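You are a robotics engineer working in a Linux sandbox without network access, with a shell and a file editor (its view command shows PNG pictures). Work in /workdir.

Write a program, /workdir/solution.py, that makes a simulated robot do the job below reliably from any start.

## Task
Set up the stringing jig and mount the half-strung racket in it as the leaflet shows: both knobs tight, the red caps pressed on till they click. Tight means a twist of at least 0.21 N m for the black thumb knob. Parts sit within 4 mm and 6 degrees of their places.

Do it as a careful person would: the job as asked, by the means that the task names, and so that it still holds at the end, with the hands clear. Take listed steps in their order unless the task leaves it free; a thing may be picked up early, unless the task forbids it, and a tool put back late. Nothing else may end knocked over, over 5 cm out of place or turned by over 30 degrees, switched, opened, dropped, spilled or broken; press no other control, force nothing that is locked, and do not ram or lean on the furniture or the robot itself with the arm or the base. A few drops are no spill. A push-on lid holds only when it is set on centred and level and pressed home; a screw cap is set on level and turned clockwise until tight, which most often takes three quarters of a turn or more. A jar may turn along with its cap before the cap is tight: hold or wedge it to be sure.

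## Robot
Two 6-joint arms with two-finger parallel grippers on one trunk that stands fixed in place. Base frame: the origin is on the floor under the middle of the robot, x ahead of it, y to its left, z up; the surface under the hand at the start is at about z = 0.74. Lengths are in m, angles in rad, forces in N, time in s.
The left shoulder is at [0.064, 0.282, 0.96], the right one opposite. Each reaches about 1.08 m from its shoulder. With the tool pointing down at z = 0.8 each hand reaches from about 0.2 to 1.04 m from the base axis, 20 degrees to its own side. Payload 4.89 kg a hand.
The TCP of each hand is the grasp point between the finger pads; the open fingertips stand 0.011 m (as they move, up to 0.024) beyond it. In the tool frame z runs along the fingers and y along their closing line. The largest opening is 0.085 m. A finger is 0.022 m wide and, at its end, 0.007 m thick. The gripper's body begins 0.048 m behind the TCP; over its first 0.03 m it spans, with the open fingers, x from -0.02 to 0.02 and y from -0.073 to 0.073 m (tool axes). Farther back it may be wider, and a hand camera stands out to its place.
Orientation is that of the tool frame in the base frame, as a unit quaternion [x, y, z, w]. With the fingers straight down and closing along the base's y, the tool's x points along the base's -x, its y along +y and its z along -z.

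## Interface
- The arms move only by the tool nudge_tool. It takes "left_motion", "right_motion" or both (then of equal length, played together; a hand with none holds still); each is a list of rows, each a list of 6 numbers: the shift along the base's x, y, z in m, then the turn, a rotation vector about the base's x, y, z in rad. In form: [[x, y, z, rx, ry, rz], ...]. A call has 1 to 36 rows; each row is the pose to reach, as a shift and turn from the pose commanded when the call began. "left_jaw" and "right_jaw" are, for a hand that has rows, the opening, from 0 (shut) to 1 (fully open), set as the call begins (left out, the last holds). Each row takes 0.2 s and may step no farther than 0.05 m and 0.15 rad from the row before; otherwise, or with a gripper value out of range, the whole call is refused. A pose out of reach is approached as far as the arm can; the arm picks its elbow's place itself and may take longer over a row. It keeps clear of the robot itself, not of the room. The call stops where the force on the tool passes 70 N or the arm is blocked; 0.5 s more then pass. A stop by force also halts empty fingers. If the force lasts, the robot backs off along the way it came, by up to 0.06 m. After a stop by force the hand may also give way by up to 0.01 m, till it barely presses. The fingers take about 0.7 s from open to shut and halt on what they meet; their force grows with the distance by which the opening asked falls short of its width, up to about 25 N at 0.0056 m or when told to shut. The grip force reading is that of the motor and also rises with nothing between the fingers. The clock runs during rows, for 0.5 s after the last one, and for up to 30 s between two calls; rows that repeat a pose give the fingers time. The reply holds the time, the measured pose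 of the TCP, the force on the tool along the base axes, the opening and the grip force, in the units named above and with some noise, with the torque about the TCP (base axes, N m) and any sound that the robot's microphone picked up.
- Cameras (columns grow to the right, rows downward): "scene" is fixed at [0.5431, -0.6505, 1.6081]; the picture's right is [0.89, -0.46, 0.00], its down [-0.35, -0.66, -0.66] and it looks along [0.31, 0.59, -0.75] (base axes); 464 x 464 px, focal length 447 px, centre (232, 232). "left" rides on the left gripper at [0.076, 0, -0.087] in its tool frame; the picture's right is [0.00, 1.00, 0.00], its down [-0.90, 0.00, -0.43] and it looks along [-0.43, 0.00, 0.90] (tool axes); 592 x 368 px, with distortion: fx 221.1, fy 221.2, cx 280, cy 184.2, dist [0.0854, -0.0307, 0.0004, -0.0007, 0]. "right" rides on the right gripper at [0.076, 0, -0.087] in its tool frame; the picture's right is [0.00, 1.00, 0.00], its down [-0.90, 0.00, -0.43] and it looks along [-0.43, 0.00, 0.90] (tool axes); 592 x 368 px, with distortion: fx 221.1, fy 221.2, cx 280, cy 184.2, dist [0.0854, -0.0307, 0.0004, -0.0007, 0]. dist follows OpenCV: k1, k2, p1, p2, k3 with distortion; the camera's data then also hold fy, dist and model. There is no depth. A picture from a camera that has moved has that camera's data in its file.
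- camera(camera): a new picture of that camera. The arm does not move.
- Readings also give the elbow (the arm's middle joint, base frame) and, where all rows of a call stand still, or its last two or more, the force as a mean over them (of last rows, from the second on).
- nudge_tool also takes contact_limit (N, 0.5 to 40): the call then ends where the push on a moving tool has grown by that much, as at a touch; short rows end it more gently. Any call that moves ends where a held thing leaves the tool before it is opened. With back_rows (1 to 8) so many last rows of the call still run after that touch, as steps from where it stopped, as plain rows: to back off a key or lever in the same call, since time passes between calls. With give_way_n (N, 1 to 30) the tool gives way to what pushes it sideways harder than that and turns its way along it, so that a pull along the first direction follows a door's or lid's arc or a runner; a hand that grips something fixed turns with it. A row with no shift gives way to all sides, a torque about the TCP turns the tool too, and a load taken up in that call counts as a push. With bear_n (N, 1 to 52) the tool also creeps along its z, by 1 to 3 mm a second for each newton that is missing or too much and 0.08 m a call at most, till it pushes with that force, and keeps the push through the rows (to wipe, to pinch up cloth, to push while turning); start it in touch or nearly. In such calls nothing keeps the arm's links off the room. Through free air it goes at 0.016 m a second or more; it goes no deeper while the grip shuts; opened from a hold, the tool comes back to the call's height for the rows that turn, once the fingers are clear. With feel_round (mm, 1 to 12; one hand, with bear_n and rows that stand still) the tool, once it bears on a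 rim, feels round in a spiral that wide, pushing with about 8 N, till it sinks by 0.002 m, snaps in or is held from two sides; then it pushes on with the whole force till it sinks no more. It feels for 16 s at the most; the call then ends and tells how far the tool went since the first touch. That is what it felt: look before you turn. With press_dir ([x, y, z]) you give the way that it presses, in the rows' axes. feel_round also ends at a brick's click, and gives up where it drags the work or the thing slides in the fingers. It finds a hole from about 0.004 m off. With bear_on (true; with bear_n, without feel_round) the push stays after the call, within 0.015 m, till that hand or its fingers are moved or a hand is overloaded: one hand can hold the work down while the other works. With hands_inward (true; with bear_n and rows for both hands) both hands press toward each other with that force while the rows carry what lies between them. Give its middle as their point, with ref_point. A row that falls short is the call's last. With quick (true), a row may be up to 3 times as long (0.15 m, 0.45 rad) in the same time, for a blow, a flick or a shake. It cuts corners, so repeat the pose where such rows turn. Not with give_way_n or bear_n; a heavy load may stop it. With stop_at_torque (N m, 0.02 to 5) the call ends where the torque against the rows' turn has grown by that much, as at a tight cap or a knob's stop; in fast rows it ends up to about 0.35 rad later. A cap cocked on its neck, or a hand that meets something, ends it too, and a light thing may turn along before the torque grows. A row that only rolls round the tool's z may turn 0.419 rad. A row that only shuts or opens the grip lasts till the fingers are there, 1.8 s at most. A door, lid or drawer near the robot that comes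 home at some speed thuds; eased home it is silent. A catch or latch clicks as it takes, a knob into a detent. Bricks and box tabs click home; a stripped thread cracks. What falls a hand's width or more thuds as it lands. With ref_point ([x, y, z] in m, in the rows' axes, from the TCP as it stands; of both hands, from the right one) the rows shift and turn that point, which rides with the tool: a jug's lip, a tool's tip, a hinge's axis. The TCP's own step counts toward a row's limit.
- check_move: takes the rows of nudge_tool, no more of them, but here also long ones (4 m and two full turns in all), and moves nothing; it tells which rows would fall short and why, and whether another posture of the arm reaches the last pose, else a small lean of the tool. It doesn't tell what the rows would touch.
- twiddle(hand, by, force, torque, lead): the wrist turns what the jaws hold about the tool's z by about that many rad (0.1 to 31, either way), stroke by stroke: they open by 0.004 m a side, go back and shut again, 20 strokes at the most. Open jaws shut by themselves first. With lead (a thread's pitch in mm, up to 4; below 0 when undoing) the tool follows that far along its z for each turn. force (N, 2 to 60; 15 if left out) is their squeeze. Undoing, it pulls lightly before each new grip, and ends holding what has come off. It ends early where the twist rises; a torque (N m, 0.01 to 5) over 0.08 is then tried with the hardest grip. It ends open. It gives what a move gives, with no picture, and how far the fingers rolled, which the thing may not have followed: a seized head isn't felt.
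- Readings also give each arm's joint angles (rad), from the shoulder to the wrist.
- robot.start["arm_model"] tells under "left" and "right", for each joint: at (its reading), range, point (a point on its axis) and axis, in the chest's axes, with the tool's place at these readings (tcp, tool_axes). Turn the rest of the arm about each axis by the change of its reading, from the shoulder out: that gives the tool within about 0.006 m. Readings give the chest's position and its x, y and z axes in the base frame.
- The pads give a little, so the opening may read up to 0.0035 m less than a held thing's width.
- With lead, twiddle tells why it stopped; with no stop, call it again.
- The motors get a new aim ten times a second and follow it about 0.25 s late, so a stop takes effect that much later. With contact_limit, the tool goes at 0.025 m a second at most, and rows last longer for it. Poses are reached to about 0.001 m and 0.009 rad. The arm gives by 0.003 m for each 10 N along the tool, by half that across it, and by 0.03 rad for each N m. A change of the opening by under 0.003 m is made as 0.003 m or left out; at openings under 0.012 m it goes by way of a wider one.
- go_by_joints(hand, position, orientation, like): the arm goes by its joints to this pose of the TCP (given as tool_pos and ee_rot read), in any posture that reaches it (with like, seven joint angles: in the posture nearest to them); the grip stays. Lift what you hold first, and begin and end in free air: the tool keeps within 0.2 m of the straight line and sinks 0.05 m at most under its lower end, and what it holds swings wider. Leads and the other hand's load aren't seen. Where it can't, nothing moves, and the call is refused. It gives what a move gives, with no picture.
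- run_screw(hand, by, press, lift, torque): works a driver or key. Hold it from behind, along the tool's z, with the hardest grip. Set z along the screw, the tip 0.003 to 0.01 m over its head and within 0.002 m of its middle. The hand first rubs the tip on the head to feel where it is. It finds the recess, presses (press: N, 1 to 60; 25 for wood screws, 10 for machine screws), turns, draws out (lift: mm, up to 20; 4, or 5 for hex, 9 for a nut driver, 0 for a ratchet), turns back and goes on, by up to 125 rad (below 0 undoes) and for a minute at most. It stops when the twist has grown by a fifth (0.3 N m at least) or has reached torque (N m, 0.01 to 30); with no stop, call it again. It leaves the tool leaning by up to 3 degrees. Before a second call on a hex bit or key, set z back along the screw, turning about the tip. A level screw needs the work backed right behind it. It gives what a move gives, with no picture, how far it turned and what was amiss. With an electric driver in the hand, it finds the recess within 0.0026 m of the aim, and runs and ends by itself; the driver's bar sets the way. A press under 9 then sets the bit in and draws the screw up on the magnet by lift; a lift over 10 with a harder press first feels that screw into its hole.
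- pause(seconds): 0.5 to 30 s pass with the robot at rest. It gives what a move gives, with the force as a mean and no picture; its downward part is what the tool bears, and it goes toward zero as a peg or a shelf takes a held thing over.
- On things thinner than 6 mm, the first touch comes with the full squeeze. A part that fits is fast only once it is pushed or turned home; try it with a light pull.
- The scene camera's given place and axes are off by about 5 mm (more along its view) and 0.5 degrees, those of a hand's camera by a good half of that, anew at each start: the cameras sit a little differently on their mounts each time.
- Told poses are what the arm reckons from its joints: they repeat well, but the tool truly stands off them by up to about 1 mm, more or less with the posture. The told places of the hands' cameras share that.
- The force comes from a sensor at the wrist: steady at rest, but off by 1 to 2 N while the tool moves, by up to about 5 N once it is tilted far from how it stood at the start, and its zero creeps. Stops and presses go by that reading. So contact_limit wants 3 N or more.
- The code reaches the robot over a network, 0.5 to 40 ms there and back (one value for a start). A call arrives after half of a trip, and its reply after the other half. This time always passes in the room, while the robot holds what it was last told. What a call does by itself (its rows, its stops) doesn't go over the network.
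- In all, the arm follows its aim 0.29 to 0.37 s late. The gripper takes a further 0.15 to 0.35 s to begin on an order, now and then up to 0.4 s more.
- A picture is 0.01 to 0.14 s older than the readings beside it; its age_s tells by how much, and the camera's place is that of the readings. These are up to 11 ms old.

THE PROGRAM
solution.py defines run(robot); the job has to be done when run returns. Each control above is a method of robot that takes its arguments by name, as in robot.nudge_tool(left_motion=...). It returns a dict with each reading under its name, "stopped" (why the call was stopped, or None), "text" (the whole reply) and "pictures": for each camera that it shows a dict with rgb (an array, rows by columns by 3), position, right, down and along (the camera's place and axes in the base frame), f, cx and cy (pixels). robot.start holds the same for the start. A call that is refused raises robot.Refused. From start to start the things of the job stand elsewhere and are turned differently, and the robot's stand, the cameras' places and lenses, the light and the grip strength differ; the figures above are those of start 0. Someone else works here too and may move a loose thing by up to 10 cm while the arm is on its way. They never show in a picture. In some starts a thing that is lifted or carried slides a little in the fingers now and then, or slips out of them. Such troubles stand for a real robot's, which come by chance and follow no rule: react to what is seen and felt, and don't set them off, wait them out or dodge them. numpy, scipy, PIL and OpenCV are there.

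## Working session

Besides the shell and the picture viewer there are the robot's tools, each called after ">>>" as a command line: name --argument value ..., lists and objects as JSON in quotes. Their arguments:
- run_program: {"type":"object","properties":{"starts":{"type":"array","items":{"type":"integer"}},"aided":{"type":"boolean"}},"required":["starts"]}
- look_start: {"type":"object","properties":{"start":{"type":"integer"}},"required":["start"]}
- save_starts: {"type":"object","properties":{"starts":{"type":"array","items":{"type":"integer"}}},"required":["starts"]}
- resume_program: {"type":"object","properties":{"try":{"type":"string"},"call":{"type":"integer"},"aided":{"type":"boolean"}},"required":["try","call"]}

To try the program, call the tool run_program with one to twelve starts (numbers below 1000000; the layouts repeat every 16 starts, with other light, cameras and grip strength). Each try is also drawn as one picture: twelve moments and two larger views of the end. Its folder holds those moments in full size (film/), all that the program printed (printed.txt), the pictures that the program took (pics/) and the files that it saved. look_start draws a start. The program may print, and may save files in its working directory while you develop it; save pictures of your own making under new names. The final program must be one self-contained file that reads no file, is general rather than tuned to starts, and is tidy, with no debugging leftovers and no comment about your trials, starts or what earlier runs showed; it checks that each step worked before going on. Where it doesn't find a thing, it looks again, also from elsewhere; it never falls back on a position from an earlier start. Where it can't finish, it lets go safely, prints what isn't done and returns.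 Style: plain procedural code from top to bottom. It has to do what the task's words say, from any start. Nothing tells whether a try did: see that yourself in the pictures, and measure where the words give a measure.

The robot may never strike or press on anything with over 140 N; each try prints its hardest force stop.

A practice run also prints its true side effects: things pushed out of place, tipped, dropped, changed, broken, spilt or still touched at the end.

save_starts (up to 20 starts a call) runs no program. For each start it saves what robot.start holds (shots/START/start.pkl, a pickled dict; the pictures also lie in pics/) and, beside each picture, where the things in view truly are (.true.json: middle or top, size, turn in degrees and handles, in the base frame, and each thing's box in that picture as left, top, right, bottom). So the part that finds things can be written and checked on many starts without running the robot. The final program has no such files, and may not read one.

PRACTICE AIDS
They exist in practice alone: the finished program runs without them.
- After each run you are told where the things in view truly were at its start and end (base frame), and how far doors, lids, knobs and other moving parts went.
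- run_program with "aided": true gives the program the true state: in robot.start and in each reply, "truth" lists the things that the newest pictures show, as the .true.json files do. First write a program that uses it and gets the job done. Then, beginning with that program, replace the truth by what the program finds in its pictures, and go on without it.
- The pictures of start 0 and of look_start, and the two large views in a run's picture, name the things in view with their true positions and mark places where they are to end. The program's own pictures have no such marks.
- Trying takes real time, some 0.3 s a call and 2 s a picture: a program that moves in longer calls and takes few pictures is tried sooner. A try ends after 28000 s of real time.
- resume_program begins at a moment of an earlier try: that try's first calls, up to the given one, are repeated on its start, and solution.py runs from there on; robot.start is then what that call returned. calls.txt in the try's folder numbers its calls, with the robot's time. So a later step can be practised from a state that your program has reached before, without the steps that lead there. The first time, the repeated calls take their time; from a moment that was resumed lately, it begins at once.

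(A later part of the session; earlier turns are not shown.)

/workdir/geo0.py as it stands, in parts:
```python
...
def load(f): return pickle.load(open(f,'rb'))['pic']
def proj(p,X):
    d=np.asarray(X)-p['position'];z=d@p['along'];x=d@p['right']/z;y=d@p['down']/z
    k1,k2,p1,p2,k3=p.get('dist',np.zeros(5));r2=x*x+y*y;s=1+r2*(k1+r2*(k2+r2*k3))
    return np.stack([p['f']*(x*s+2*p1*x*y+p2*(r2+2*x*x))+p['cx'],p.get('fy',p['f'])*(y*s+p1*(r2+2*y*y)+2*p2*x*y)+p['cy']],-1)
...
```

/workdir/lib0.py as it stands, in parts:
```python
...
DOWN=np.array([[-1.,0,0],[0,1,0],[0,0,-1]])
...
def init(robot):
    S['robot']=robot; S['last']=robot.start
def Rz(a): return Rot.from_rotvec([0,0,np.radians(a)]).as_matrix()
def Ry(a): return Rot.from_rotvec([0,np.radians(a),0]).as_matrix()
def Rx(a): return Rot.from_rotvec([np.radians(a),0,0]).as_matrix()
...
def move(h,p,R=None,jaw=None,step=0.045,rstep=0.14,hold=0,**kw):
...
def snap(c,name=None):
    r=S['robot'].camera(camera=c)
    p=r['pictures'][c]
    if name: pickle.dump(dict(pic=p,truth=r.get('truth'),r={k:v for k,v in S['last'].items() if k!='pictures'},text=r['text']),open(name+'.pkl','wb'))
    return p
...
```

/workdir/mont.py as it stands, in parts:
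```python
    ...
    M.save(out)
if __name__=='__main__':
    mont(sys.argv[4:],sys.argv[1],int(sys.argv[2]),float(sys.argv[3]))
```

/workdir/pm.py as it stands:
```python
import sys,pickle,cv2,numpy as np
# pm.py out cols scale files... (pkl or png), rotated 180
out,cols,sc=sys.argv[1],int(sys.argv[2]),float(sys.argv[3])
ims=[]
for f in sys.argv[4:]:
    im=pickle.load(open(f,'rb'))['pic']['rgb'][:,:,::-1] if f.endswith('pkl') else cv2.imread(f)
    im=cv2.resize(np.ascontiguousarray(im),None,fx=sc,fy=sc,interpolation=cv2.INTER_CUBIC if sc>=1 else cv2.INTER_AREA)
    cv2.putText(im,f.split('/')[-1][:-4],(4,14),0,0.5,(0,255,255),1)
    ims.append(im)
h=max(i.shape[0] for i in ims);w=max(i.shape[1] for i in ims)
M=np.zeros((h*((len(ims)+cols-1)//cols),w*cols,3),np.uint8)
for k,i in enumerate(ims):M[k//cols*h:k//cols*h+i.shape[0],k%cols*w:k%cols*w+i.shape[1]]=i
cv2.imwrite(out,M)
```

View /workdir/v/a.png

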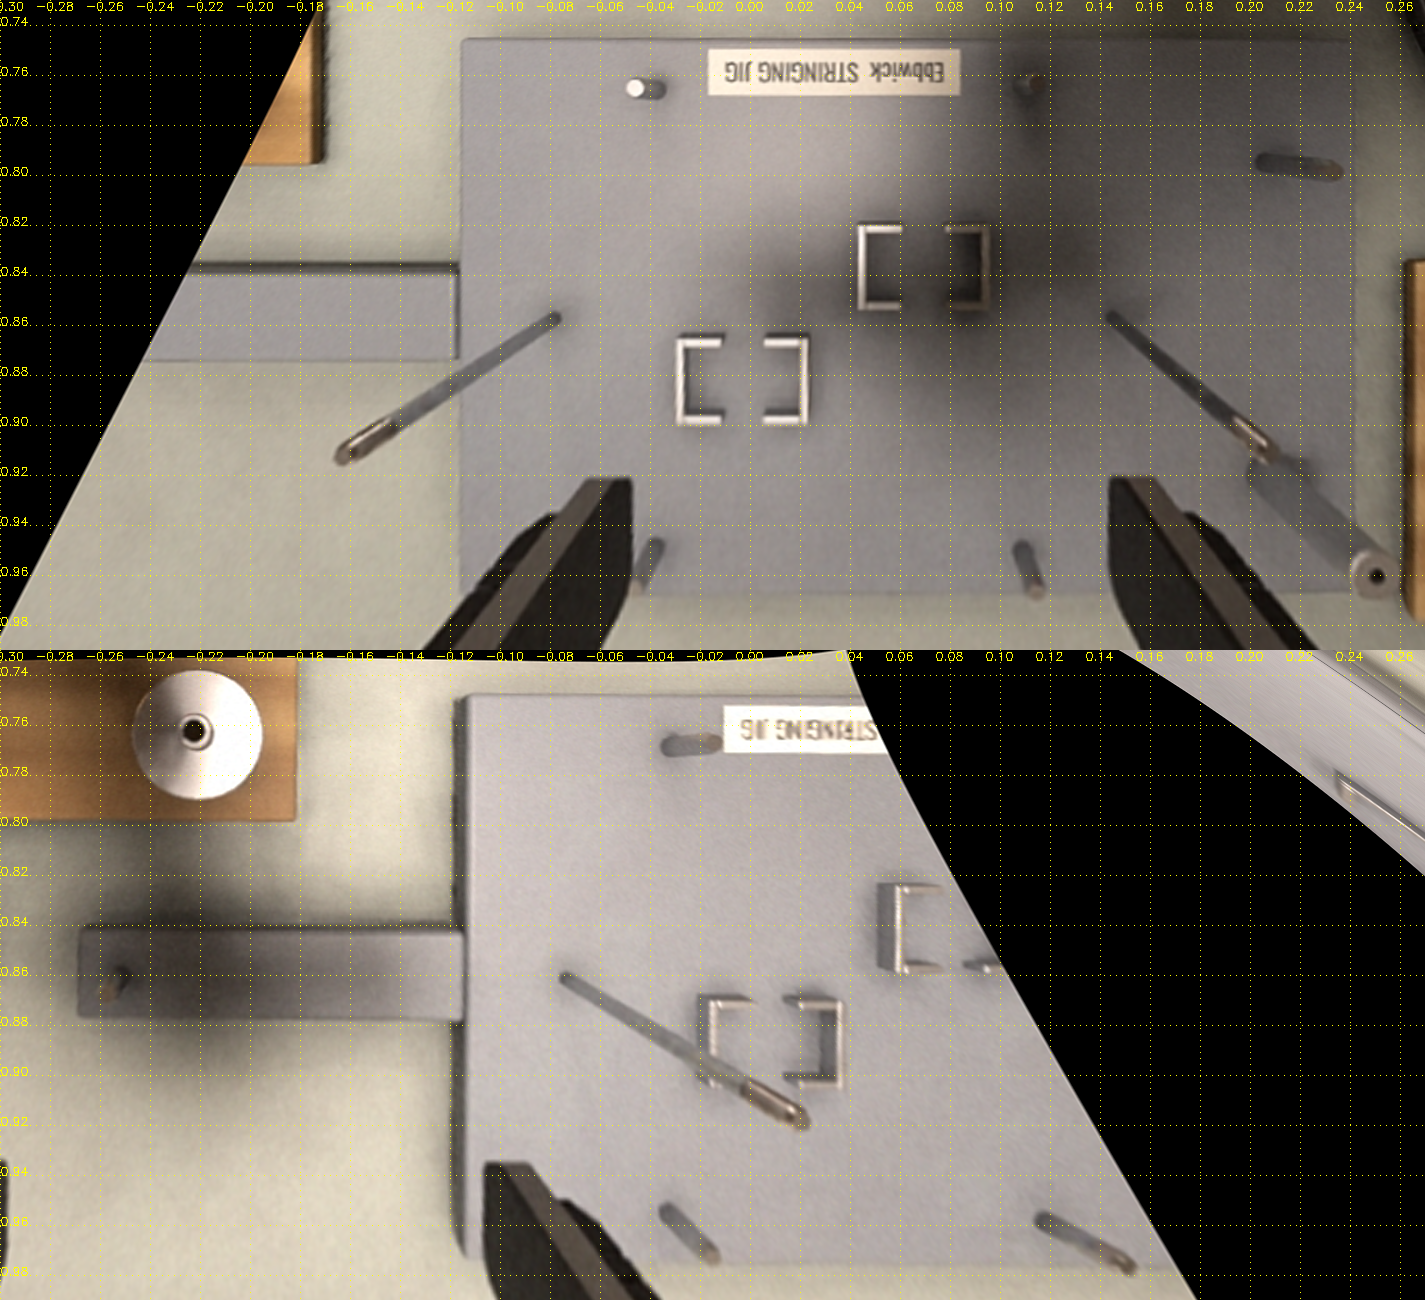

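```bash
cd /workdir; mkdir -p src; cat > src/vis0.py <<'E'
import numpy as np, cv2, pickle
from scipy.spatial.transform import Rotation
np.set_printoptions(precision=4,suppress=True,linewidth=150)
CAL={'left':np.zeros(6),'right':np.zeros(6),'scene':np.zeros(6)}
def rot(v): return Rotation.from_rotvec(v).as_matrix()
def cyl(r,z0,z1,x=0.,y=0.,r1=None): return ('cyl',x,y,r,r if r1 is None else r1,z0,z1)
def box(x0,x1,y0,y1,z0,z1): return ('box',x0,x1,y0,y1,z0,z1)
def make_shot(hand,p):
    im=p['rgb'].astype(np.float32)
    U,_,Vt=np.linalg.svd(np.column_stack([p['right'],p['down'],p['along']]))
    mask=np.ones(im.shape[:2],np.uint8)
    if hand!='scene':
        cv2.fillPoly(mask,[np.array([[0,335],[55,280],[105,275],[150,225],[175,208],[208,208],[208,270],[175,330],[215,318],[345,318],[385,330],[352,270],[352,208],[385,208],[410,225],[455,275],[505,275],[592,360],[592,368],[0,368]])],0)
    return dict(hand=hand,img=cv2.GaussianBlur(im,(0,0),0.6),rgb=p['rgb'],pos=np.array(p['position']),axes=U@Vt,f=np.array([p['f'],p.get('fy',p['f'])]),c=np.array([p['cx'],p['cy']]),dist=np.array(p.get('dist',np.zeros(5))),mask=mask)
def cam(s,cal=None):
    cal=CAL[s['hand']] if cal is None else cal
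    return s['pos']+s['axes']@cal[:3],s['axes']@rot(cal[3:])
def project(s,X,cal=None):
    pos,A=cam(s,cal);d=(X-pos)@A
    z=np.maximum(d[...,2],1e-3);x=np.clip(d[...,0]/z,-1.5,1.5);y=np.clip(d[...,1]/z,-1,1)
    k1,k2,p1,p2,k3=s['dist'];r2=x*x+y*y;g=1+r2*(k1+r2*(k2+r2*k3))
    return np.stack([x*g+2*p1*x*y+p2*(r2+2*x*x),y*g+p1*(r2+2*y*y)+2*p2*x*y],-1)*s['f']+s['c']
def edges(shape,eye,gap):
    P=[];T=[]
    def line(a,b):
        a=np.array(a);d=np.array(b)-a;L=np.linalg.norm(d);n=max(1,int(L/gap+0.37))
        P.append(a+np.outer((np.arange(n)+.5)/n,d));T.append(np.tile(d/L,(n,1)))
    for k,*v in shape:
        if k=='cyl':
            x,y,r0,r1,z0,z1=v
            for r,z in((r0,z0),(r1,z1)):
                n=max(8,int(6.28*r/gap));a=np.arange(n)*2*np.pi/n
                P.append(np.column_stack([x+r*np.cos(a),y+r*np.sin(a),np.full(n,z)]));T.append(np.column_stack([-np.sin(a),np.cos(a),0*a]))
            d=np.hypot(eye[0]-x,eye[1]-y);c=(r0+(r1-r0)*(eye[2]-z0)/(z1-z0))/d
            if abs(c)<1:
                for a in np.arctan2(eye[1]-y,eye[0]-x)+np.arccos(c)*np.array([-1,1]):
                    line([x+r0*np.cos(a),y+r0*np.sin(a),z0],[x+r1*np.cos(a),y+r1*np.sin(a),z1])
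        else:
            X,Y,Z=v[:2],v[2:4],v[4:]
            for i in(0,1):
                for j in(0,1):
                    line([X[0],Y[i],Z[j]],[X[1],Y[i],Z[j]]);line([X[i],Y[0],Z[j]],[X[i],Y[1],Z[j]]);line([X[i],Y[j],Z[0]],[X[i],Y[j],Z[1]])
    return np.vstack(P),np.vstack(T)
def hidden(shape,P,eye,eps=0.0002):
    D=eye-P;D=np.where(abs(D)<1e-9,1e-9,D);hit=np.zeros(len(P),bool)
    for k,*v in shape:
        a=(v[4]+eps-P[:,2])/D[:,2];b=(v[5]-eps-P[:,2])/D[:,2]
        lo=np.maximum(np.minimum(a,b),0);hi=np.minimum(np.maximum(a,b),1)
        if k=='cyl':
            q=P[:,:2]-v[:2];A=(D[:,:2]**2).sum(1);B=(q*D[:,:2]).sum(1)
            w=np.sqrt(np.maximum(B*B-A*((q*q).sum(1)-(min(v[2],v[3])-eps)**2),0))
            lo=np.maximum(lo,(-B-w)/A);hi=np.minimum(hi,(-B+w)/A)
        else:
            for i in(0,1):
                a=(v[2*i]+eps-P[:,i])/D[:,i];b=(v[2*i+1]-eps-P[:,i])/D[:,i]
                lo=np.maximum(lo,np.minimum(a,b));hi=np.minimum(hi,np.maximum(a,b))
        hit|=hi>lo
    return hit
def sample(img,uv):
    uv=uv.astype(np.float32);sh=uv.shape[:-1];uv=uv.reshape(sh[0],-1,2)
    return cv2.remap(img,uv[...,0],uv[...,1],cv2.INTER_LINEAR,borderMode=cv2.BORDER_CONSTANT).reshape(*sh,*img.shape[2:])
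def find_edges(s,uv,nrm,reach):
    t=np.arange(-reach-1,reach+1.01,0.5);tan=nrm[:,::-1]*[-1,1]
    g=uv[:,None,None]+t[None,:,None,None]*nrm[:,None,None]+np.array([-1.,0,1])[None,None,:,None]*tan[:,None,None]
    c=sample(s['img'],g);m=c.mean(2)
    d=np.linalg.norm(m[:,2:]-m[:,:-2],axis=-1)
    across=np.linalg.norm(c[:,1:-1,2]-c[:,1:-1,0],axis=-1)/2
    e=((d-across)/(m[:,1:-1].mean(-1)+40))[:,1:-1]
    peak=(d[:,1:-1]>=d[:,:-2])&(d[:,1:-1]>d[:,2:]);t=t[2:-2]
    k=np.argmax(peak*np.sqrt(np.maximum(e,0))*np.exp(-0.8*(t/reach)**2),1);i=np.arange(len(uv))
    a,b,c=d[i,k],d[i,k+1],d[i,k+2]
    return t[k]+0.25*(a-c)/np.minimum(a-2*b+c,-1e-6)*peak[i,k],np.maximum(e[i,k],0)*peak[i,k]
E
cat > meas0.py <<'E'
import sys;sys.path.insert(0,'src')
from vis0 import *
def L(f,h=None):
    p=pickle.load(open(f,'rb'))['pic']
    return make_shot(h,p)
def bundle(build,x0,sig,shots,reaches=(5,4,3,2,2,1.5,1.5,1.5),gap=0.003,calsig=(0.004,0.008),verbose=True):
    """build(dict)->list of (shape,p,R)."""
    keys=list(x0);x=np.array([x0[k] for k in keys],float);xi=x.copy();sg=np.array([sig.get(k,0.002) for k in keys])
    hands=sorted({s['hand'] for s in shots});c0=np.concatenate([CAL[h] for h in hands])*(calsig[0]<1e-4)
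    def pts(x,s,eyes):
        out=[]
        for (sh,p,R),eye in zip(build(dict(zip(keys,x))),eyes):
            P,T=edges(sh,eye,gap);out.append((P@R.T+p,T@R.T))
        return np.vstack([o[0] for o in out]),np.vstack([o[1] for o in out])
    for reach in reaches:
        J=[];r=[];W=[]
        objs=build(dict(zip(keys,x)))
        for s in shots:
            pos,_=cam(s);eyes=[(pos-p)@R for _,p,R in objs]
            P,T=pts(x,s,eyes);ok=np.ones(len(P),bool)
            for (sh,p,R),eye in zip(objs,eyes): ok&=~hidden(sh,(P-p)@R,eye)
            uv=project(s,P);ok&=sample(s['mask'],uv[:,None])[:,0]>0;ok&=(uv[:,0]>4)&(uv[:,1]>4)&(uv[:,0]<587)
            tn=project(s,P+T*1e-4)-uv;ln=np.linalg.norm(tn,axis=1);ok&=ln>0.02
            s['last']=uv[ok]
            if ok.sum()<5:continue
            n=(tn[ok]/ln[ok,None])[:,::-1]*[-1,1];uv=uv[ok]
            off,e=find_edges(s,uv,n,reach)
            j=np.zeros((len(uv),len(x)+6*len(hands)))
            for i in range(len(x)):
                xx=x.copy();xx[i]+=1e-6;Q=pts(xx,s,eyes)[0]
                if len(Q)==len(P): j[:,i]=((project(s,Q[ok])-uv)*n).sum(1)/1e-6
            for i in range(6):
                c=CAL[s['hand']].copy();c[i]+=1e-6
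                j[:,len(x)+6*hands.index(s['hand'])+i]=((project(s,P[ok],c)-uv)*n).sum(1)/1e-6
            J.append(j);r.append(off);W.append(np.clip(e/0.08,0,1)**2);s['res']=(off,W[-1],n)
        J=np.vstack(J);r=np.concatenate(r);W=np.concatenate(W)
        pw=1/np.concatenate([sg,np.tile(np.repeat(calsig,3),len(hands))])**2
        cur=np.concatenate([x-xi,np.concatenate([CAL[h] for h in hands])-c0]);d=np.zeros(J.shape[1])
        for _ in range(6):
            w=W/(1+((r-J@d)/(reach/4))**2)**2
            H=J.T@(J*w[:,None])+np.diag(pw);d=np.linalg.solve(H,J.T@(w*r)-pw*cur)
        x=x+d[:len(x)]
        for i,h in enumerate(hands):CAL[h]=CAL[h]+d[len(x)+6*i:len(x)+6*i+6]
    if verbose:
        sd=np.sqrt(np.diag(np.linalg.inv(H)))
        print('n',len(r),'med',np.median(abs(r[W>.5])),'inl',np.mean((abs(r)<.7)*W))
        print(' '.join('%s=%.4f(%.1f)'%(k,v,1000*e) for k,v,e in zip(keys,x,sd)))
        for h in hands:print(h,CAL[h])
    return dict(zip(keys,x))
def draw(s,sc=3,crop=None):
    im=cv2.resize(np.ascontiguousarray(s['rgb'][:,:,::-1]),None,fx=sc,fy=sc,interpolation=cv2.INTER_CUBIC)
    for u,v in s['last']: cv2.circle(im,(int((u+.5)*sc),int((v+.5)*sc)),1,(0,255,0),-1)
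    if crop: im=im[crop[1]*sc:crop[3]*sc,crop[0]*sc:crop[2]*sc]
    return im
def jig(v):
    t=v['t']
    sh=[box(-v['w'],v['w'],v['y0'],v['y1'],0,t),box(-v['aw'],v['aw'],v['ay'],v['y0'],0,v['at'])]
    for s in(-1,1):
        sh.append(cyl(v['rr'],t,v['rh'],0,s*v['ry']))
        for u in(-1,1): sh.append(cyl(v['pr'],t,v['ph'],s*v['px'],v['pya'] if u>0 else v['pyb']))
    sh.append(cyl(v['pr'],v['at'],v['gh'],0,v['gy']))
    sh.append(cyl(v['sr'],t,v['sh'],v['sx'],v['sy']))
    sh.append(cyl(v['hr'],t,v['hh'],v['hx'],v['hy']))
    sh.append(box(v['l0'],v['l1'],-v['ly'],v['ly'],t,t+0.0001))
    for cx,cy in((v['b1x'],v['b1y']),(v['b2x'],v['b2y'])):
        a,b,k=v['bw'],v['bl'],v['bk']
        for s in(-1,1):
            sh.append(box(cx-a,cx+a,*sorted((cy+s*b,cy+s*(b-k))),t,v['bh']))
            for u in(-1,1): sh.append(box(*sorted((cx+u*a,cx+u*(a-k))),*sorted((cy+s*(b-k),cy+s*v['bg'])),t,v['bh']))
    return sh
J0=dict(X=0.858,Y=0.0365,yaw=0,t=0.012,w=0.112,y0=-0.152,y1=0.209,aw=0.018,ay=-0.304,at=0.012,rr=0.003,rh=0.105,ry=0.112,pr=0.004,ph=0.03,px=0.092,pya=0.075,pyb=-0.074,gh=0.03,gy=-0.288,sr=0.004,sh=0.04,sx=-0.063,sy=0.171,hr=0.008,hh=0.055,hx=0.063,hy=0.171,l0=-0.107,l1=-0.089,ly=0.05,b1x=-0.021,b1y=0.035,b2x=0.022,b2y=-0.036,bw=0.017,bl=0.026,bk=0.003,bg=0.009,bh=0.019)
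if __name__=='__main__':
    d='runs/005_start0/'
    shots=[L(d+'e%02d.pkl'%k,'right' if k<10 else 'left') for k in(1,2,4,5,6,7,8,9,11,12,13)]
    bd=lambda v:[(jig(v),np.array([v['X'],v['Y'],0.74]),rot([0,0,v['yaw']]))]
    v=bundle(bd,J0,{k:1e-5 for k in J0 if k not in 'XY'},shots,reaches=(7,6,5,4,3))
    v=bundle(bd,v,{'yaw':0.01},shots,reaches=(5,4,3,2,2,1.5))
    pickle.dump((v,CAL),open('v/jig.pkl','wb'))
    cv2.imwrite('v/a.png',np.vstack([draw(shots[7],crop=(0,0,592,250)),draw(shots[9],crop=(0,0,592,270))]))
E
time python3 meas0.py
```

```text
n 6843 med 0.5474276691675186 inl 0.49530855
X=0.8592(0.1) Y=0.0378(0.1) yaw=0.0000(0.0) t=0.0120(0.0) w=0.1120(0.0) y0=-0.1520(0.0) y1=0.2090(0.0) aw=0.0180(0.0) ay=-0.3040(0.0) at=0.0120(0.0) rr=0.0030(0.0) rh=0.1050(0.0) ry=0.1120(0.0) pr=0.0040(0.0) ph=0.0300(0.0) px=0.0920(0.0) pya=0.0750(0.0) pyb=-0.0740(0.0) gh=0.0300(0.0) gy=-0.2880(0.0) sr=0.0040(0.0) sh=0.0400(0.0) sx=-0.0630(0.0) sy=0.1710(0.0) hr=0.0080(0.0) hh=0.0550(0.0) hx=0.0630(0.0) hy=0.1710(0.0) l0=-0.1070(0.0) l1=-0.0890(0.0) ly=0.0500(0.0) b1x=-0.0210(0.0) b1y=0.0350(0.0) b2x=0.0220(0.0) b2y=-0.0360(0.0) bw=0.0170(0.0) bl=0.0260(0.0) bk=0.0030(0.0) bg=0.0090(0.0) bh=0.0190(0.0)
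left [ 0.0036  0.0008  0.0008 -0.0055  0.0027  0.0005]
right [ 0.0026 -0.0007  0.0033  0.0035 -0.0013 -0.0059]
n 6789 med 0.2542047053575516 inl 0.68213516
X=0.8580(0.1) Y=0.0356(0.2) yaw=-0.0006(0.3) t=0.0153(0.1) w=0.1117(0.1) y0=-0.1498(0.1) y1=0.2081(0.2) aw=0.0177(0.1) ay=-0.3032(0.2) at=0.0158(0.2) rr=0.0028(0.0) rh=0.1040(0.4) ry=0.1111(0.1) pr=0.0039(0.1) ph=0.0315(0.6) px=0.0927(0.1) pya=0.0750(0.2) pyb=-0.0735(0.3) gh=0.0304(1.1) gy=-0.2853(0.2) sr=0.0039(0.2) sh=0.0401(1.3) sx=-0.0620(0.2) sy=0.1717(0.5) hr=0.0079(0.1) hh=0.0571(0.9) hx=0.0622(0.1) hy=0.1721(0.2) l0=-0.1070(0.1) l1=-0.0887(0.1) ly=0.0501(0.1) b1x=-0.0219(0.1) b1y=0.0349(0.1) b2x=0.0222(0.1) b2y=-0.0352(0.1) bw=0.0164(0.1) bl=0.0254(0.1) bk=0.0028(0.1) bg=0.0082(0.2) bh=0.0220(0.2)
left [ 0.0016  0.0015 -0.0018 -0.0037  0.0018  0.001 ]
right [ 0.0016 -0.0001  0.0004  0.0023 -0.0008 -0.0077]
real	1m14.047s
user	1m13.133s
sys	0m0.601s
```

View /workdir/v/a.png

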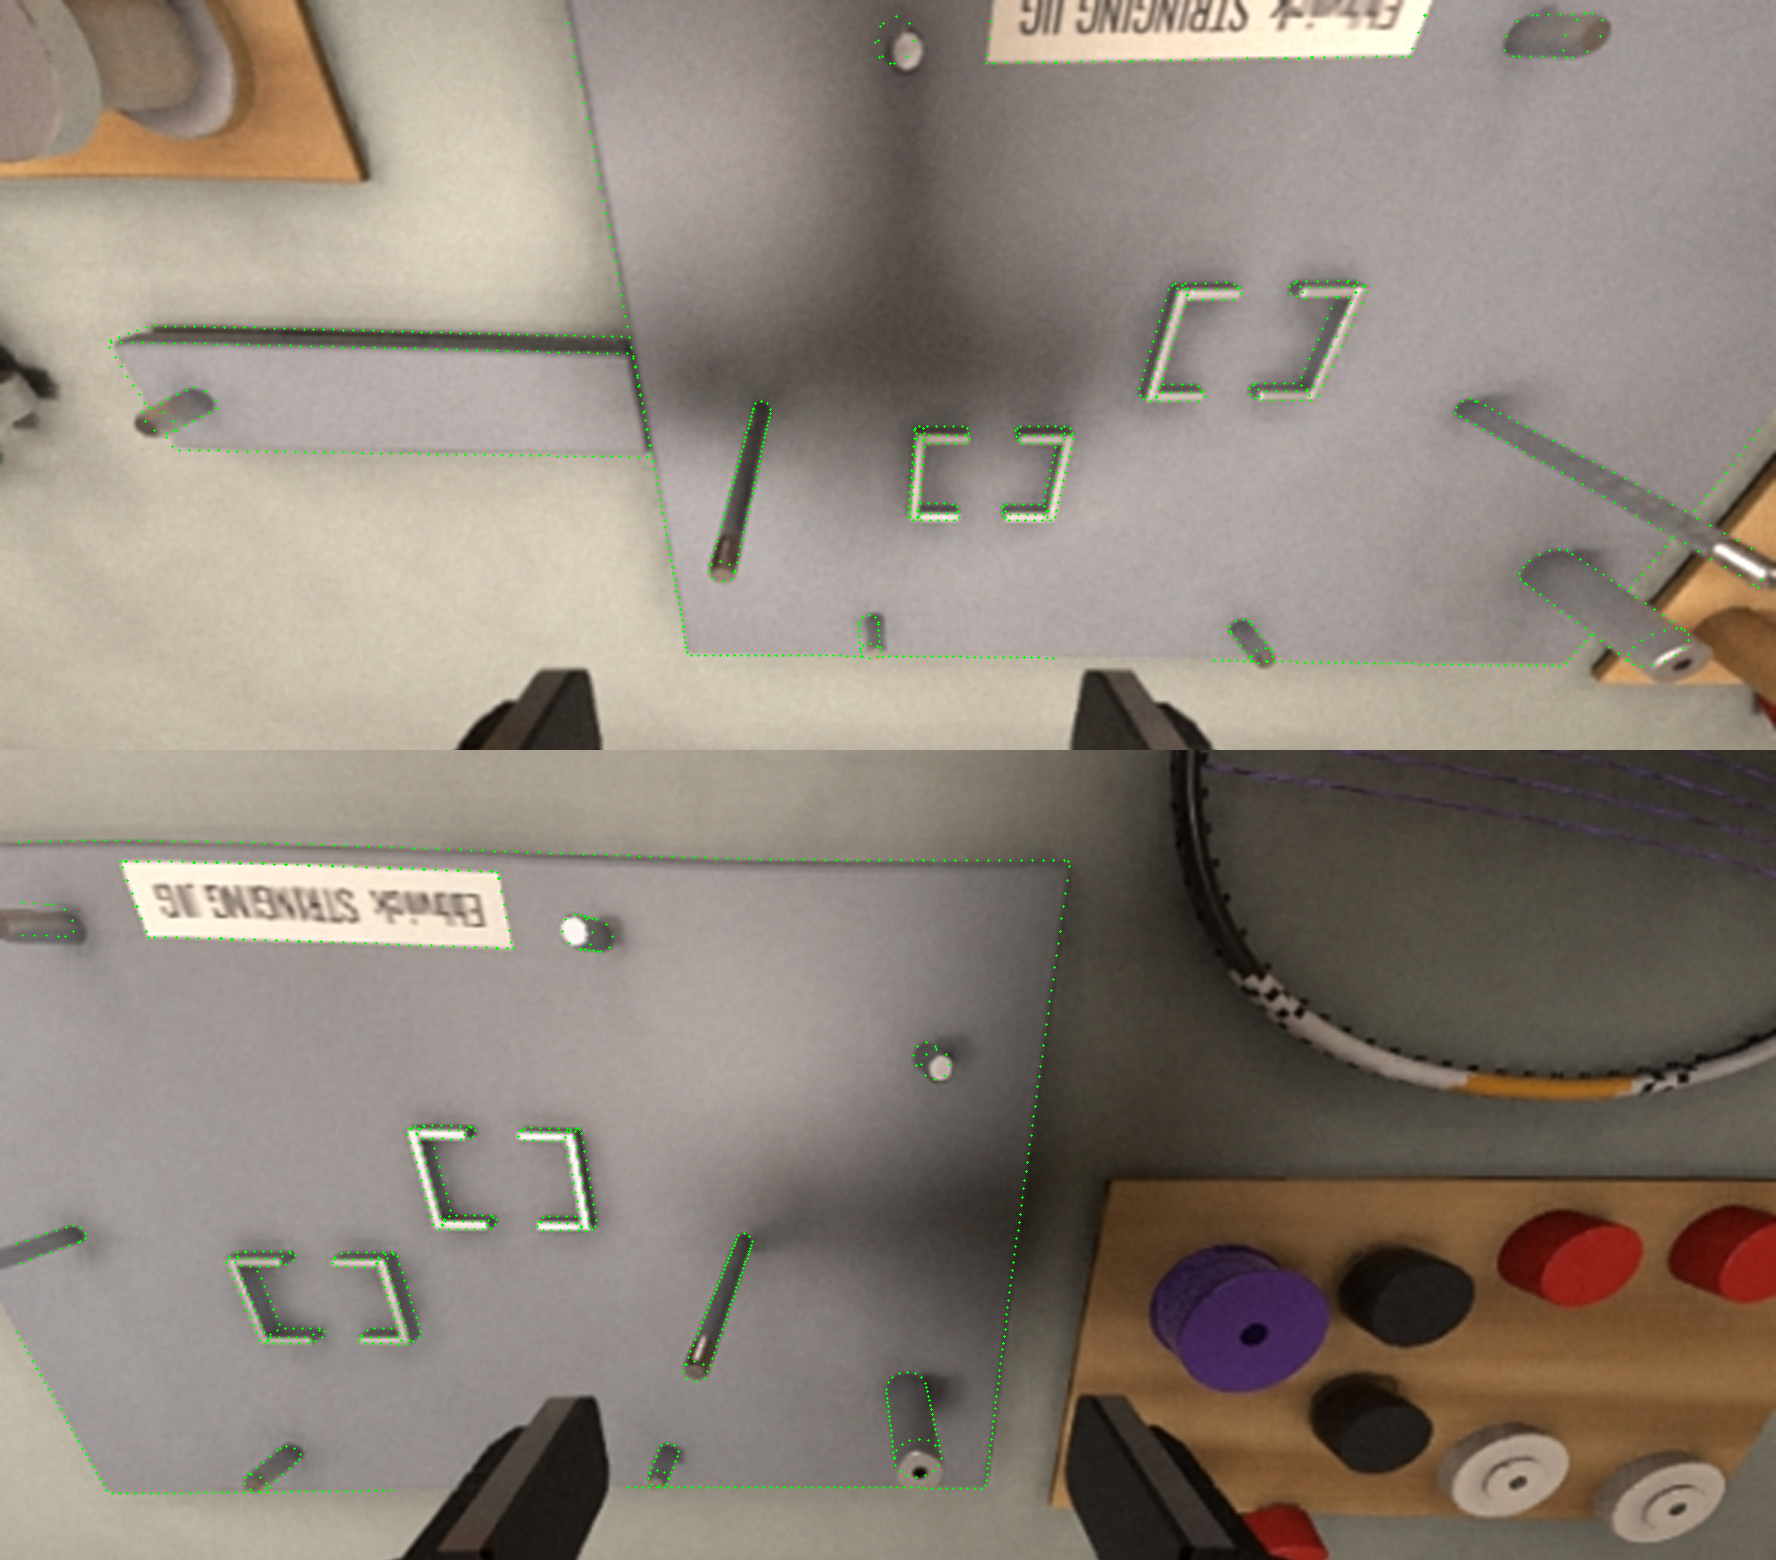

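```bash
cd /workdir; cat lib0.py > solution.py; cat >> solution.py <<'E'
def run(robot):
    init(robot)
    k=[0]
    def shot(h,p,R,**kw):
        k[0]+=1
        move(h,p,R,hold=1,**kw); snap(h,h[0]+'%02d'%k[0])
    D=DOWN
    move('left',[0.6,0.45,1.05],D)
    for p,yaw,t in (([0.72,-0.3,0.9],0,0),([0.86,-0.33,0.87],0,0),([0.86,-0.24,0.83],0,0),([0.86,-0.3,0.85],70,0),([0.84,-0.2,0.88],70,0),([0.84,-0.06,0.885],100,0),([0.82,0.0,0.885],40,0),([0.80,-0.04,0.88],0,0),([0.84,-0.1,0.885],-60,0),([0.84,-0.15,0.885],-100,0),([0.95,-0.05,0.885],20,30),([0.8,-0.1,0.9],0,0),([0.7,-0.1,0.88],0,0),([0.68,0.1,0.86],0,0),([0.68,-0.25,0.87],-70,0),([0.68,-0.25,0.87],70,0)):
        shot('right',p,Rz(yaw)@Ry(-t)@D)
    move('right',[0.6,-0.4,1.05],D)
    for p,yaw,t in (([0.72,0.42,0.9],0,0),([0.72,0.35,0.84],70,0),([0.72,0.4,0.84],-70,0),([0.80,0.2,0.885],-100,0),([0.82,0.08,0.885],-100,0),([0.82,0.08,0.885],-40,0),([0.80,0.1,0.88],0,0),([0.84,0.16,0.885],60,0),([0.84,0.2,0.885],100,0),([0.96,0.15,0.885],-20,30),([0.86,0.22,0.885],0,0),([0.9,0.34,0.885],0,0),([0.88,0.42,0.84],0,0),([0.9,0.45,0.83],-70,0),([0.9,0.45,0.83],70,0)):
        shot('left',p,Rz(yaw)@Ry(-t)@D)
    # fingers
    shot('left',[0.66,0.16,0.9],D,jaw=1)
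    for j in (0.5,0.25,0):
        move('left',[0.66,0.16,0.9],D,jaw=j,hold=5);shot('left',[0.66,0.16,0.9],D)
    move('left',[0.63,0.16,0.78],D)
    r=move('left',[0.63,0.16,0.75],D,step=0.003,contact_limit=4);print(r['text'])
    r=robot.pause(seconds=0.5);print(r['text'])
    move('left',[0.63,0.16,0.78],D,jaw=1,hold=5)
    r=move('left',[0.63,0.16,0.74],D,step=0.003,contact_limit=4);print(r['text'])
    move('left',[0.63,0.16,0.95],D)
    move('left',[0.65,0.2,0.95],D)
    shot('right',[0.65,-0.08,0.98],Rx(55)@Rz(90)@D)
    move('left',[0.65,0.2,0.95],Rz(90)@D)
    shot('right',[0.65,-0.08,0.98],Rx(55)@Rz(90)@D)
    move('left',[0.65,0.2,0.95],Rz(-90)@D,jaw=0.3)
    shot('right',[0.65,-0.08,0.98],Rx(55)@Rz(90)@D)
    snap('scene','sc')
E
```

```text
(no output)
```

>>> run_program --starts '[9]' --aided true

```text
start 9: the program ran to its end; ended at 117 s after 91 calls; force stops 0; side effects: none; picture: runs/006_start9/film.png
truly, at the start (base frame, m): stringing jig base middle [0.858, -0.011, 0.793], turned -90.0 degrees; silver end post middle [0.768, -0.215, 0.78], turned -90.0 degrees; white clamp disc middle [0.997, 0.544, 0.752], turned -168.0 degrees; silver end post middle [0.865, -0.349, 0.772], turned -132.0 degrees; white clamp disc middle [0.898, 0.462, 0.754], turned -84.0 degrees; blue side post middle [0.708, -0.206, 0.787], turned -90.0 degrees; blue side post middle [0.708, -0.262, 0.787], turned -90.0 degrees; blue side post middle [0.708, -0.318, 0.787], turned -90.0 degrees; blue side post middle [0.708, -0.374, 0.787], turned -90.0 degrees; brass string clamp middle [0.651, -0.22, 0.777], turned -90.0 degrees; brass string clamp middle [0.651, -0.3, 0.777], turned -90.0 degrees; green shaft rest middle [0.827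, -0.381, 0.753], turned -105.0 degrees; purple string spool middle [0.873, 0.305, 0.761], turned -90.0 degrees; yellow setting awl middle [0.955, 0.305, 0.801], turned -90.0 degrees; half-strung racket middle [0.685, 0.19, 0.751], turned -7.0 degrees; black thumb knob middle [0.986, 0.368, 0.76], turned 64.0 degrees
truly, at the end (base frame, m): stringing jig base middle [0.858, -0.011, 0.793], turned -90.0 degrees; silver end post middle [0.768, -0.215, 0.78], turned -90.0 degrees; white clamp disc middle [0.997, 0.544, 0.752], turned -168.0 degrees; silver end post middle [0.865, -0.349, 0.772], turned -132.0 degrees; white clamp disc middle [0.898, 0.462, 0.754], turned -84.0 degrees; blue side post middle [0.708, -0.206, 0.787], turned -90.0 degrees; blue side post middle [0.708, -0.262, 0.787], turned -90.0 degrees; blue side post middle [0.708, -0.318, 0.787], turned -90.0 degrees; blue side post middle [0.708, -0.374, 0.787], turned -90.0 degrees; green shaft rest middle [0.827, -0.381, 0.753], turned -105.0 degrees; purple string spool middle [0.873, 0.305, 0.761], turned -90.0 degrees; yellow setting awl middle [0.955, 0.305, 0.801], turned -90.0 degrees; half-strung racket middle [0.685, 0.19, 0.751], turned -7.0 degrees; black thumb knob middle [0.986, 0.368, 0.76], turned 64.0 degrees; black thumb knob middle [0.981, 0.466, 0.76], turned 15.0 degrees; red post cap middle [0.859, 0.539, 0.757], turned 180.0 degrees
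1.301]
right_tool_pos: [0.5998, -0.3998, 1.0504]
right_ee_rot: [-0.001, 1.0, 0.0, -0.003]
right_force: [0.7, 1.0, 0.9]
right_torque: [-0.15, 0.11, 0.01]
right_width: 0.0851
right_finger_force: 0.0
right_joint angles: [-0.213, 0.101, 0.0, 1.702, 1.798, 1.571, -0.215]
right_elbow: [0.104, -0.4219, 1.383]
left joints allow a turn about the tool's z of: [3.142, -2.793]
chest position: [0.0002, -0.0, 0.9599]
chest axes: [[1.0, 0.0, 0.0], [0.0, 1.0, 0.0], [0.0, 0.0, 1.0]]
stopped in row 8 (left hand): the force on the tool changed by as much as was asked; the commanded pose now lies on the row's line, as far along as the tool got
time: 95.7
left_tool_pos: [0.6294, 0.16, 0.7643]
left_ee_rot: [-0.001, 1.0, -0.001, 0.002]
left_force: [-0.4, -0.1, 0.0]
left_mean force: [-0.51, -0.11, 0.15]
left_torque: [0.0, -0.03, 0.01]
left_width: 0.0
left_finger_force: 23.2
left_joint angles: [0.213, 0.637, 0.0, 1.787, 2.428, 1.569, 0.213]
left_elbow: [0.306, 0.3601, 1.301]
right_tool_pos: [0.5998, -0.3997, 1.0505]
right_ee_rot: [-0.001, 1.0, 0.0, -0.003]
right_force: [0.8, 0.9, 0.9]
right_mean force: [0.69, 0.93, 0.96]
right_torque: [-0.14, 0.11, 0.0]
right_width: 0.0851
right_finger_force: 0.0
right_joint angles: [-0.213, 0.101, 0.0, 1.702, 1.798, 1.571, -0.215]
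right_elbow: [0.104, -0.4219, 1.383]
chest position: [0.0002, -0.0, 0.9599]
chest axes: [[1.0, 0.0, 0.0], [0.0, 1.0, 0.0], [0.0, 0.0, 1.0]]
stopped stopped in row 12 (left hand): the force on the tool changed by as much as was asked; the commanded pose now lies on the row's line, as far along as the tool got
time: 100.5
left_tool_pos: [0.6304, 0.1601, 0.7514]
left_ee_rot: [-0.001, 1.0, 0.002, -0.001]
left_force: [-0.8, -0.4, 1.1]
left_torque: [0.07, -0.09, 0.01]
left_width: 0.0851
left_finger_force: 0.4
left_joint angles: [0.213, 0.663, 0.0, 1.784, 2.445, 1.573, 0.215]
left_elbow: [0.3148, 0.3583, 1.2949]
right_tool_pos: [0.5998, -0.3998, 1.0504]
right_ee_rot: [-0.001, 1.0, 0.0, -0.003]
right_force: [0.1, 0.7, 1.1]
right_torque: [-0.11, 0.02, 0.01]
right_width: 0.0851
right_finger_force: 0.1
right_joint angles: [-0.213, 0.101, 0.0, 1.702, 1.798, 1.571, -0.215]
right_elbow: [0.104, -0.4219, 1.383]
left joints allow a turn about the tool's z of: [3.142, -2.793]
chest position: [0.0002, -0.0, 0.9599]
chest axes: [[1.0, 0.0, 0.0], [0.0, 1.0, 0.0], [0.0, 0.0, 1.0]]
stopped in row 12 (left hand): the force on the tool changed by as much as was asked; the commanded pose now lies on the row's line, as far along as the tool got
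```

```bash
cd /workdir; d=$(ls -d runs/*start9|tail -1); python3 pm.py v/a.png 3 1 $d/l3[2-5].pkl $d/r3[6-8].pkl $d/sc.pkl $d/r11.pkl
```

```text
(no output)
```

View /workdir/v/a.png

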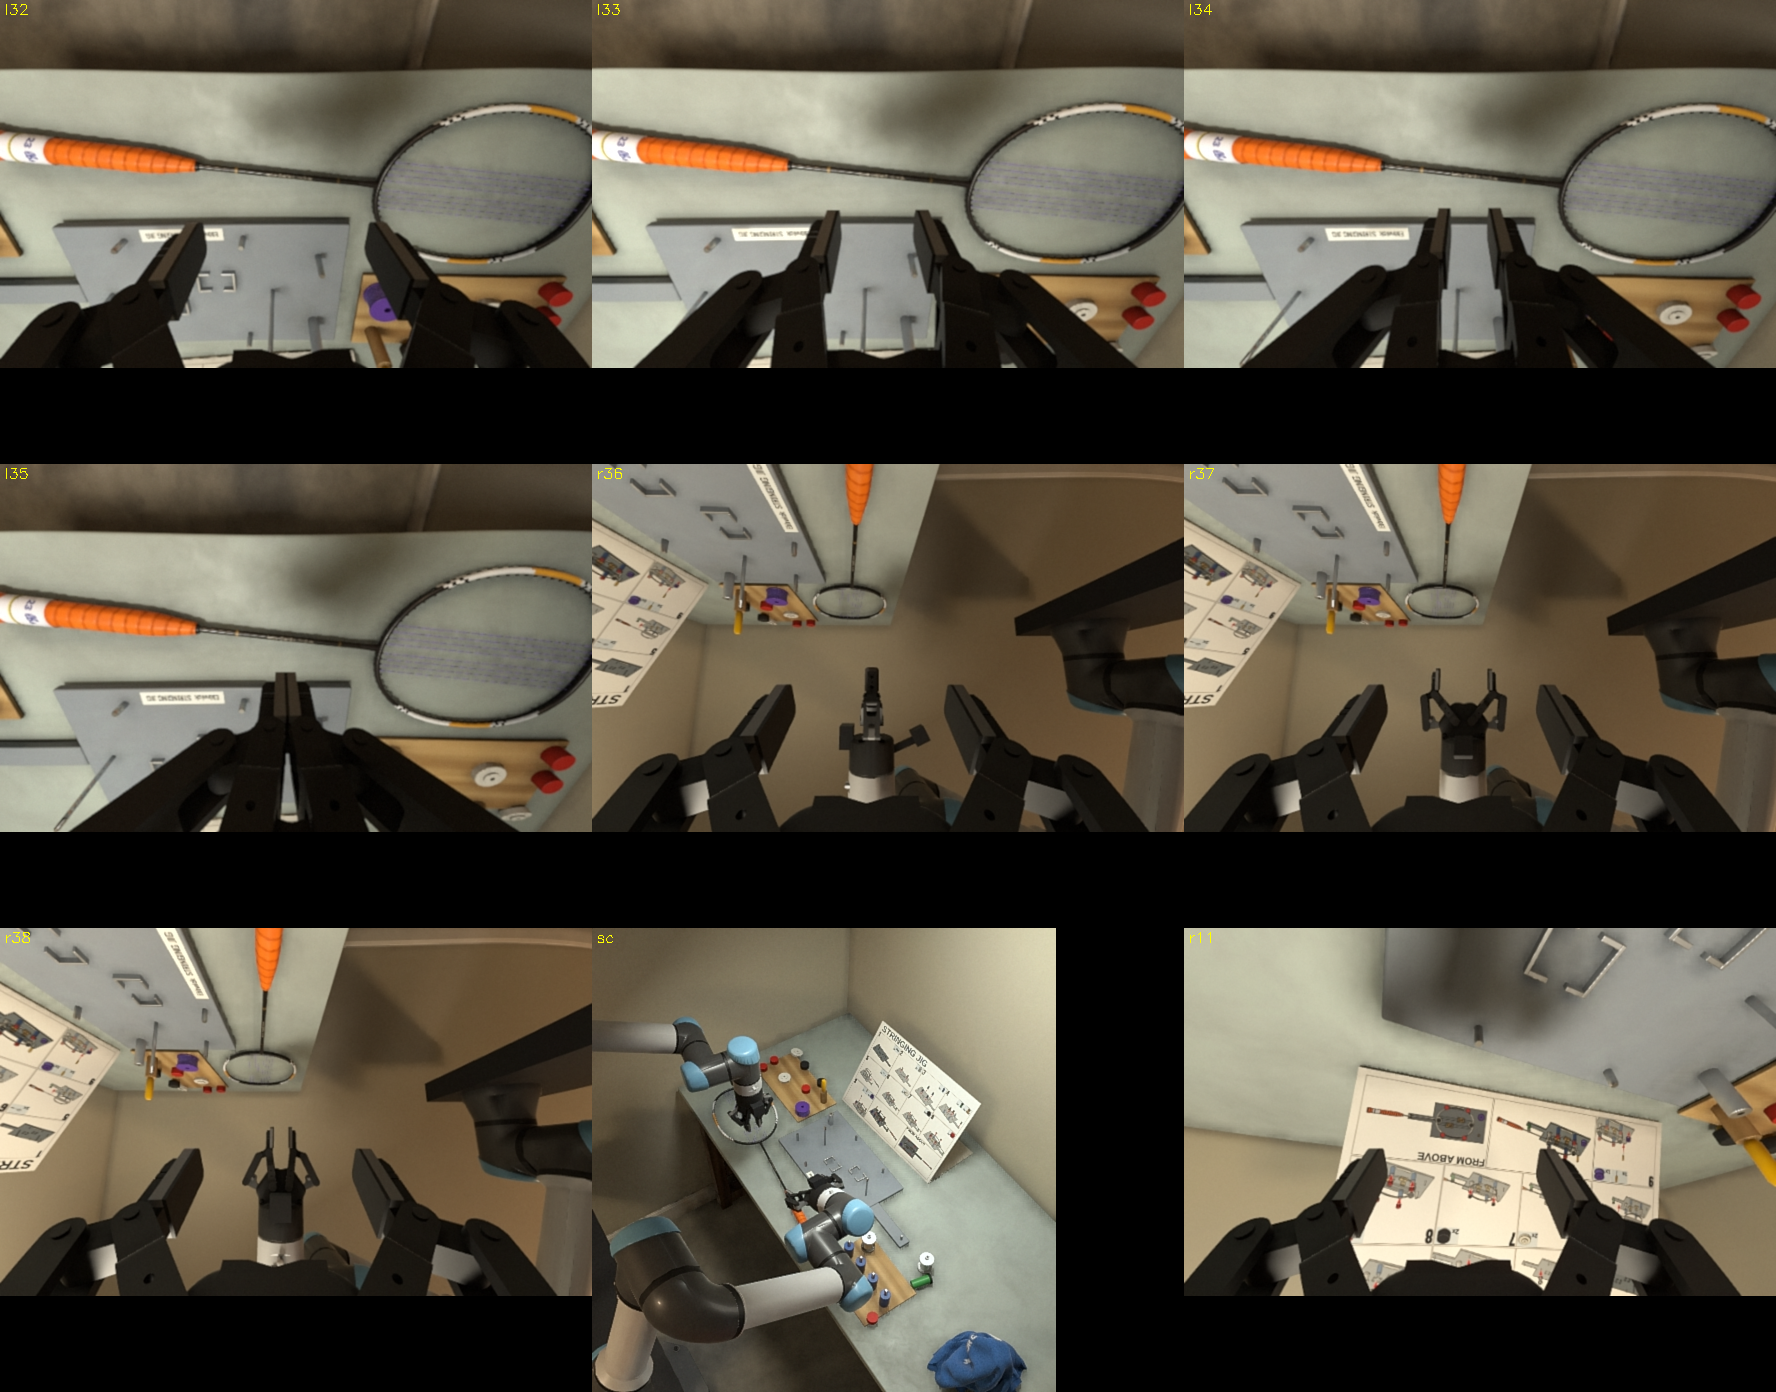

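```bash
cd /workdir; python3 - <<'E'
s=open('meas0.py').read()
s=s.replace("def L(f","""import functools,glob
_e=edges
@functools.lru_cache(4000)
def _one(pr,eye,gap): return _e([pr],eye,gap)
def edges(sh,eye,gap):
    o=[_one(pr,tuple(eye),gap) for pr in sh]
    return np.vstack([a for a,b in o]),np.vstack([b for a,b in o])
def L(f""")
open('meas0.py','w').write(s)
E
cat > m1.py <<'E'
from meas0 import *
d='runs/006_start9/'
fs=[d+'r%02d.pkl'%k for k in(3,4,5,6,7,8,9,10,11,12,13)]+[d+'l%02d.pkl'%k for k in range(20,28)]
shots=[L(f,'right' if '/r' in f[5:] else 'left') for f in fs]
v,_=pickle.load(open('v/jig.pkl','rb'))
v.update(t=0.016,at=0.016,ph=0.036,gh=0.036,sh=0.044,hh=0.061,pya=0.074,pyb=-0.072,px=0.092,sy=0.172)
bd=lambda v:[(jig(v),np.array([v['X'],v['Y'],0.74]),rot([0,0,v['yaw']]))]
v=bundle(bd,v,{k:1e-5 for k in J0 if k not in 'XY'},shots,reaches=(7,5,4,3,2),verbose=False)
v=bundle(bd,v,{'yaw':0.01},shots,reaches=(4,4,3,2,2,1.5))
pickle.dump((v,CAL),open('v/jig9.pkl','wb'))
cv2.imwrite('v/a.png',np.vstack([draw(shots[k],crop=(0,0,592,230)) for k in (5,11,17)]))
for f,s in zip(fs,shots):
    off,W,n=s['res'];w=W*(abs(off)<1);print(f[-7:],np.linalg.lstsq(n*w[:,None],off*w,rcond=None)[0],np.median(abs(off[W>.5])))
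E
time python3 m1.py
```

```text
n 15194 med 0.29969925433397293 inl 0.57024944
X=0.8590(0.0) Y=0.0347(0.1) yaw=-0.0038(0.2) t=0.0160(2.0) w=0.1115(0.1) y0=-0.1489(0.1) y1=0.2086(0.1) aw=0.0177(0.1) ay=-0.3024(0.2) at=0.0156(0.1) rr=0.0026(0.0) rh=0.1046(0.3) ry=0.1110(0.1) pr=0.0036(0.1) ph=0.0354(0.3) px=0.0921(0.1) pya=0.0750(0.1) pyb=-0.0709(0.2) gh=0.0352(0.5) gy=-0.2855(0.2) sr=0.0039(0.1) sh=0.0443(0.6) sx=-0.0617(0.1) sy=0.1722(0.2) hr=0.0078(0.1) hh=0.0607(0.5) hx=0.0624(0.1) hy=0.1723(0.1) l0=-0.1070(0.1) l1=-0.0886(0.1) ly=0.0502(0.1) b1x=-0.0217(0.1) b1y=0.0350(0.1) b2x=0.0223(0.1) b2y=-0.0350(0.1) bw=0.0165(0.0) bl=0.0254(0.0) bk=0.0029(0.1) bg=0.0082(0.1) bh=0.0222(0.1)
left [-0.0014 -0.0004  0.0025 -0.0008 -0.0064  0.0046]
right [ 0.0023  0.0006 -0.0058  0.0009 -0.0078  0.0006]
r03.pkl [-0.2513  0.212 ] 0.44296396523714066
r04.pkl [ 0.0265 -0.0974] 0.44782530330121517
r05.pkl [-0.1301  0.2055] 0.4308905377984047
r06.pkl [0.0734 0.3603] 0.3673046678304672
r07.pkl [0.184  0.0322] 0.24742287397384644
r08.pkl [ 0.0331 -0.043 ] 0.20312613248825073
r09.pkl [-0.3328 -0.0068] 0.47508121747523546
r10.pkl [-0.2514 -0.3104] 0.7150815278291702
r11.pkl [ 0.4975 -0.1491] 1.0778239071369171
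r12.pkl [-0.0974 -0.0079] 0.23202703893184662
r13.pkl [-0.1388 -0.0317] 0.3233342319726944
l20.pkl [-0.072  -0.4337] 0.2838986963033676
l21.pkl [ 0.1958 -0.0413] 0.2575075551867485
l22.pkl [-0.2327  0.1401] 0.2705874964594841
l23.pkl [-0.1391  0.1678] 0.2926306501030922
l24.pkl [-0.1666  0.0213] 0.2301987037062645
l25.pkl [-0.103   0.0754] 0.32624387741088867
l26.pkl [ 0.1178 -0.1835] 0.33778391778469086
l27.pkl [ 0.0077 -0.0796] 0.17985450476408005
real	0m39.191s
user	0m39.886s
sys	0m0.645s
```

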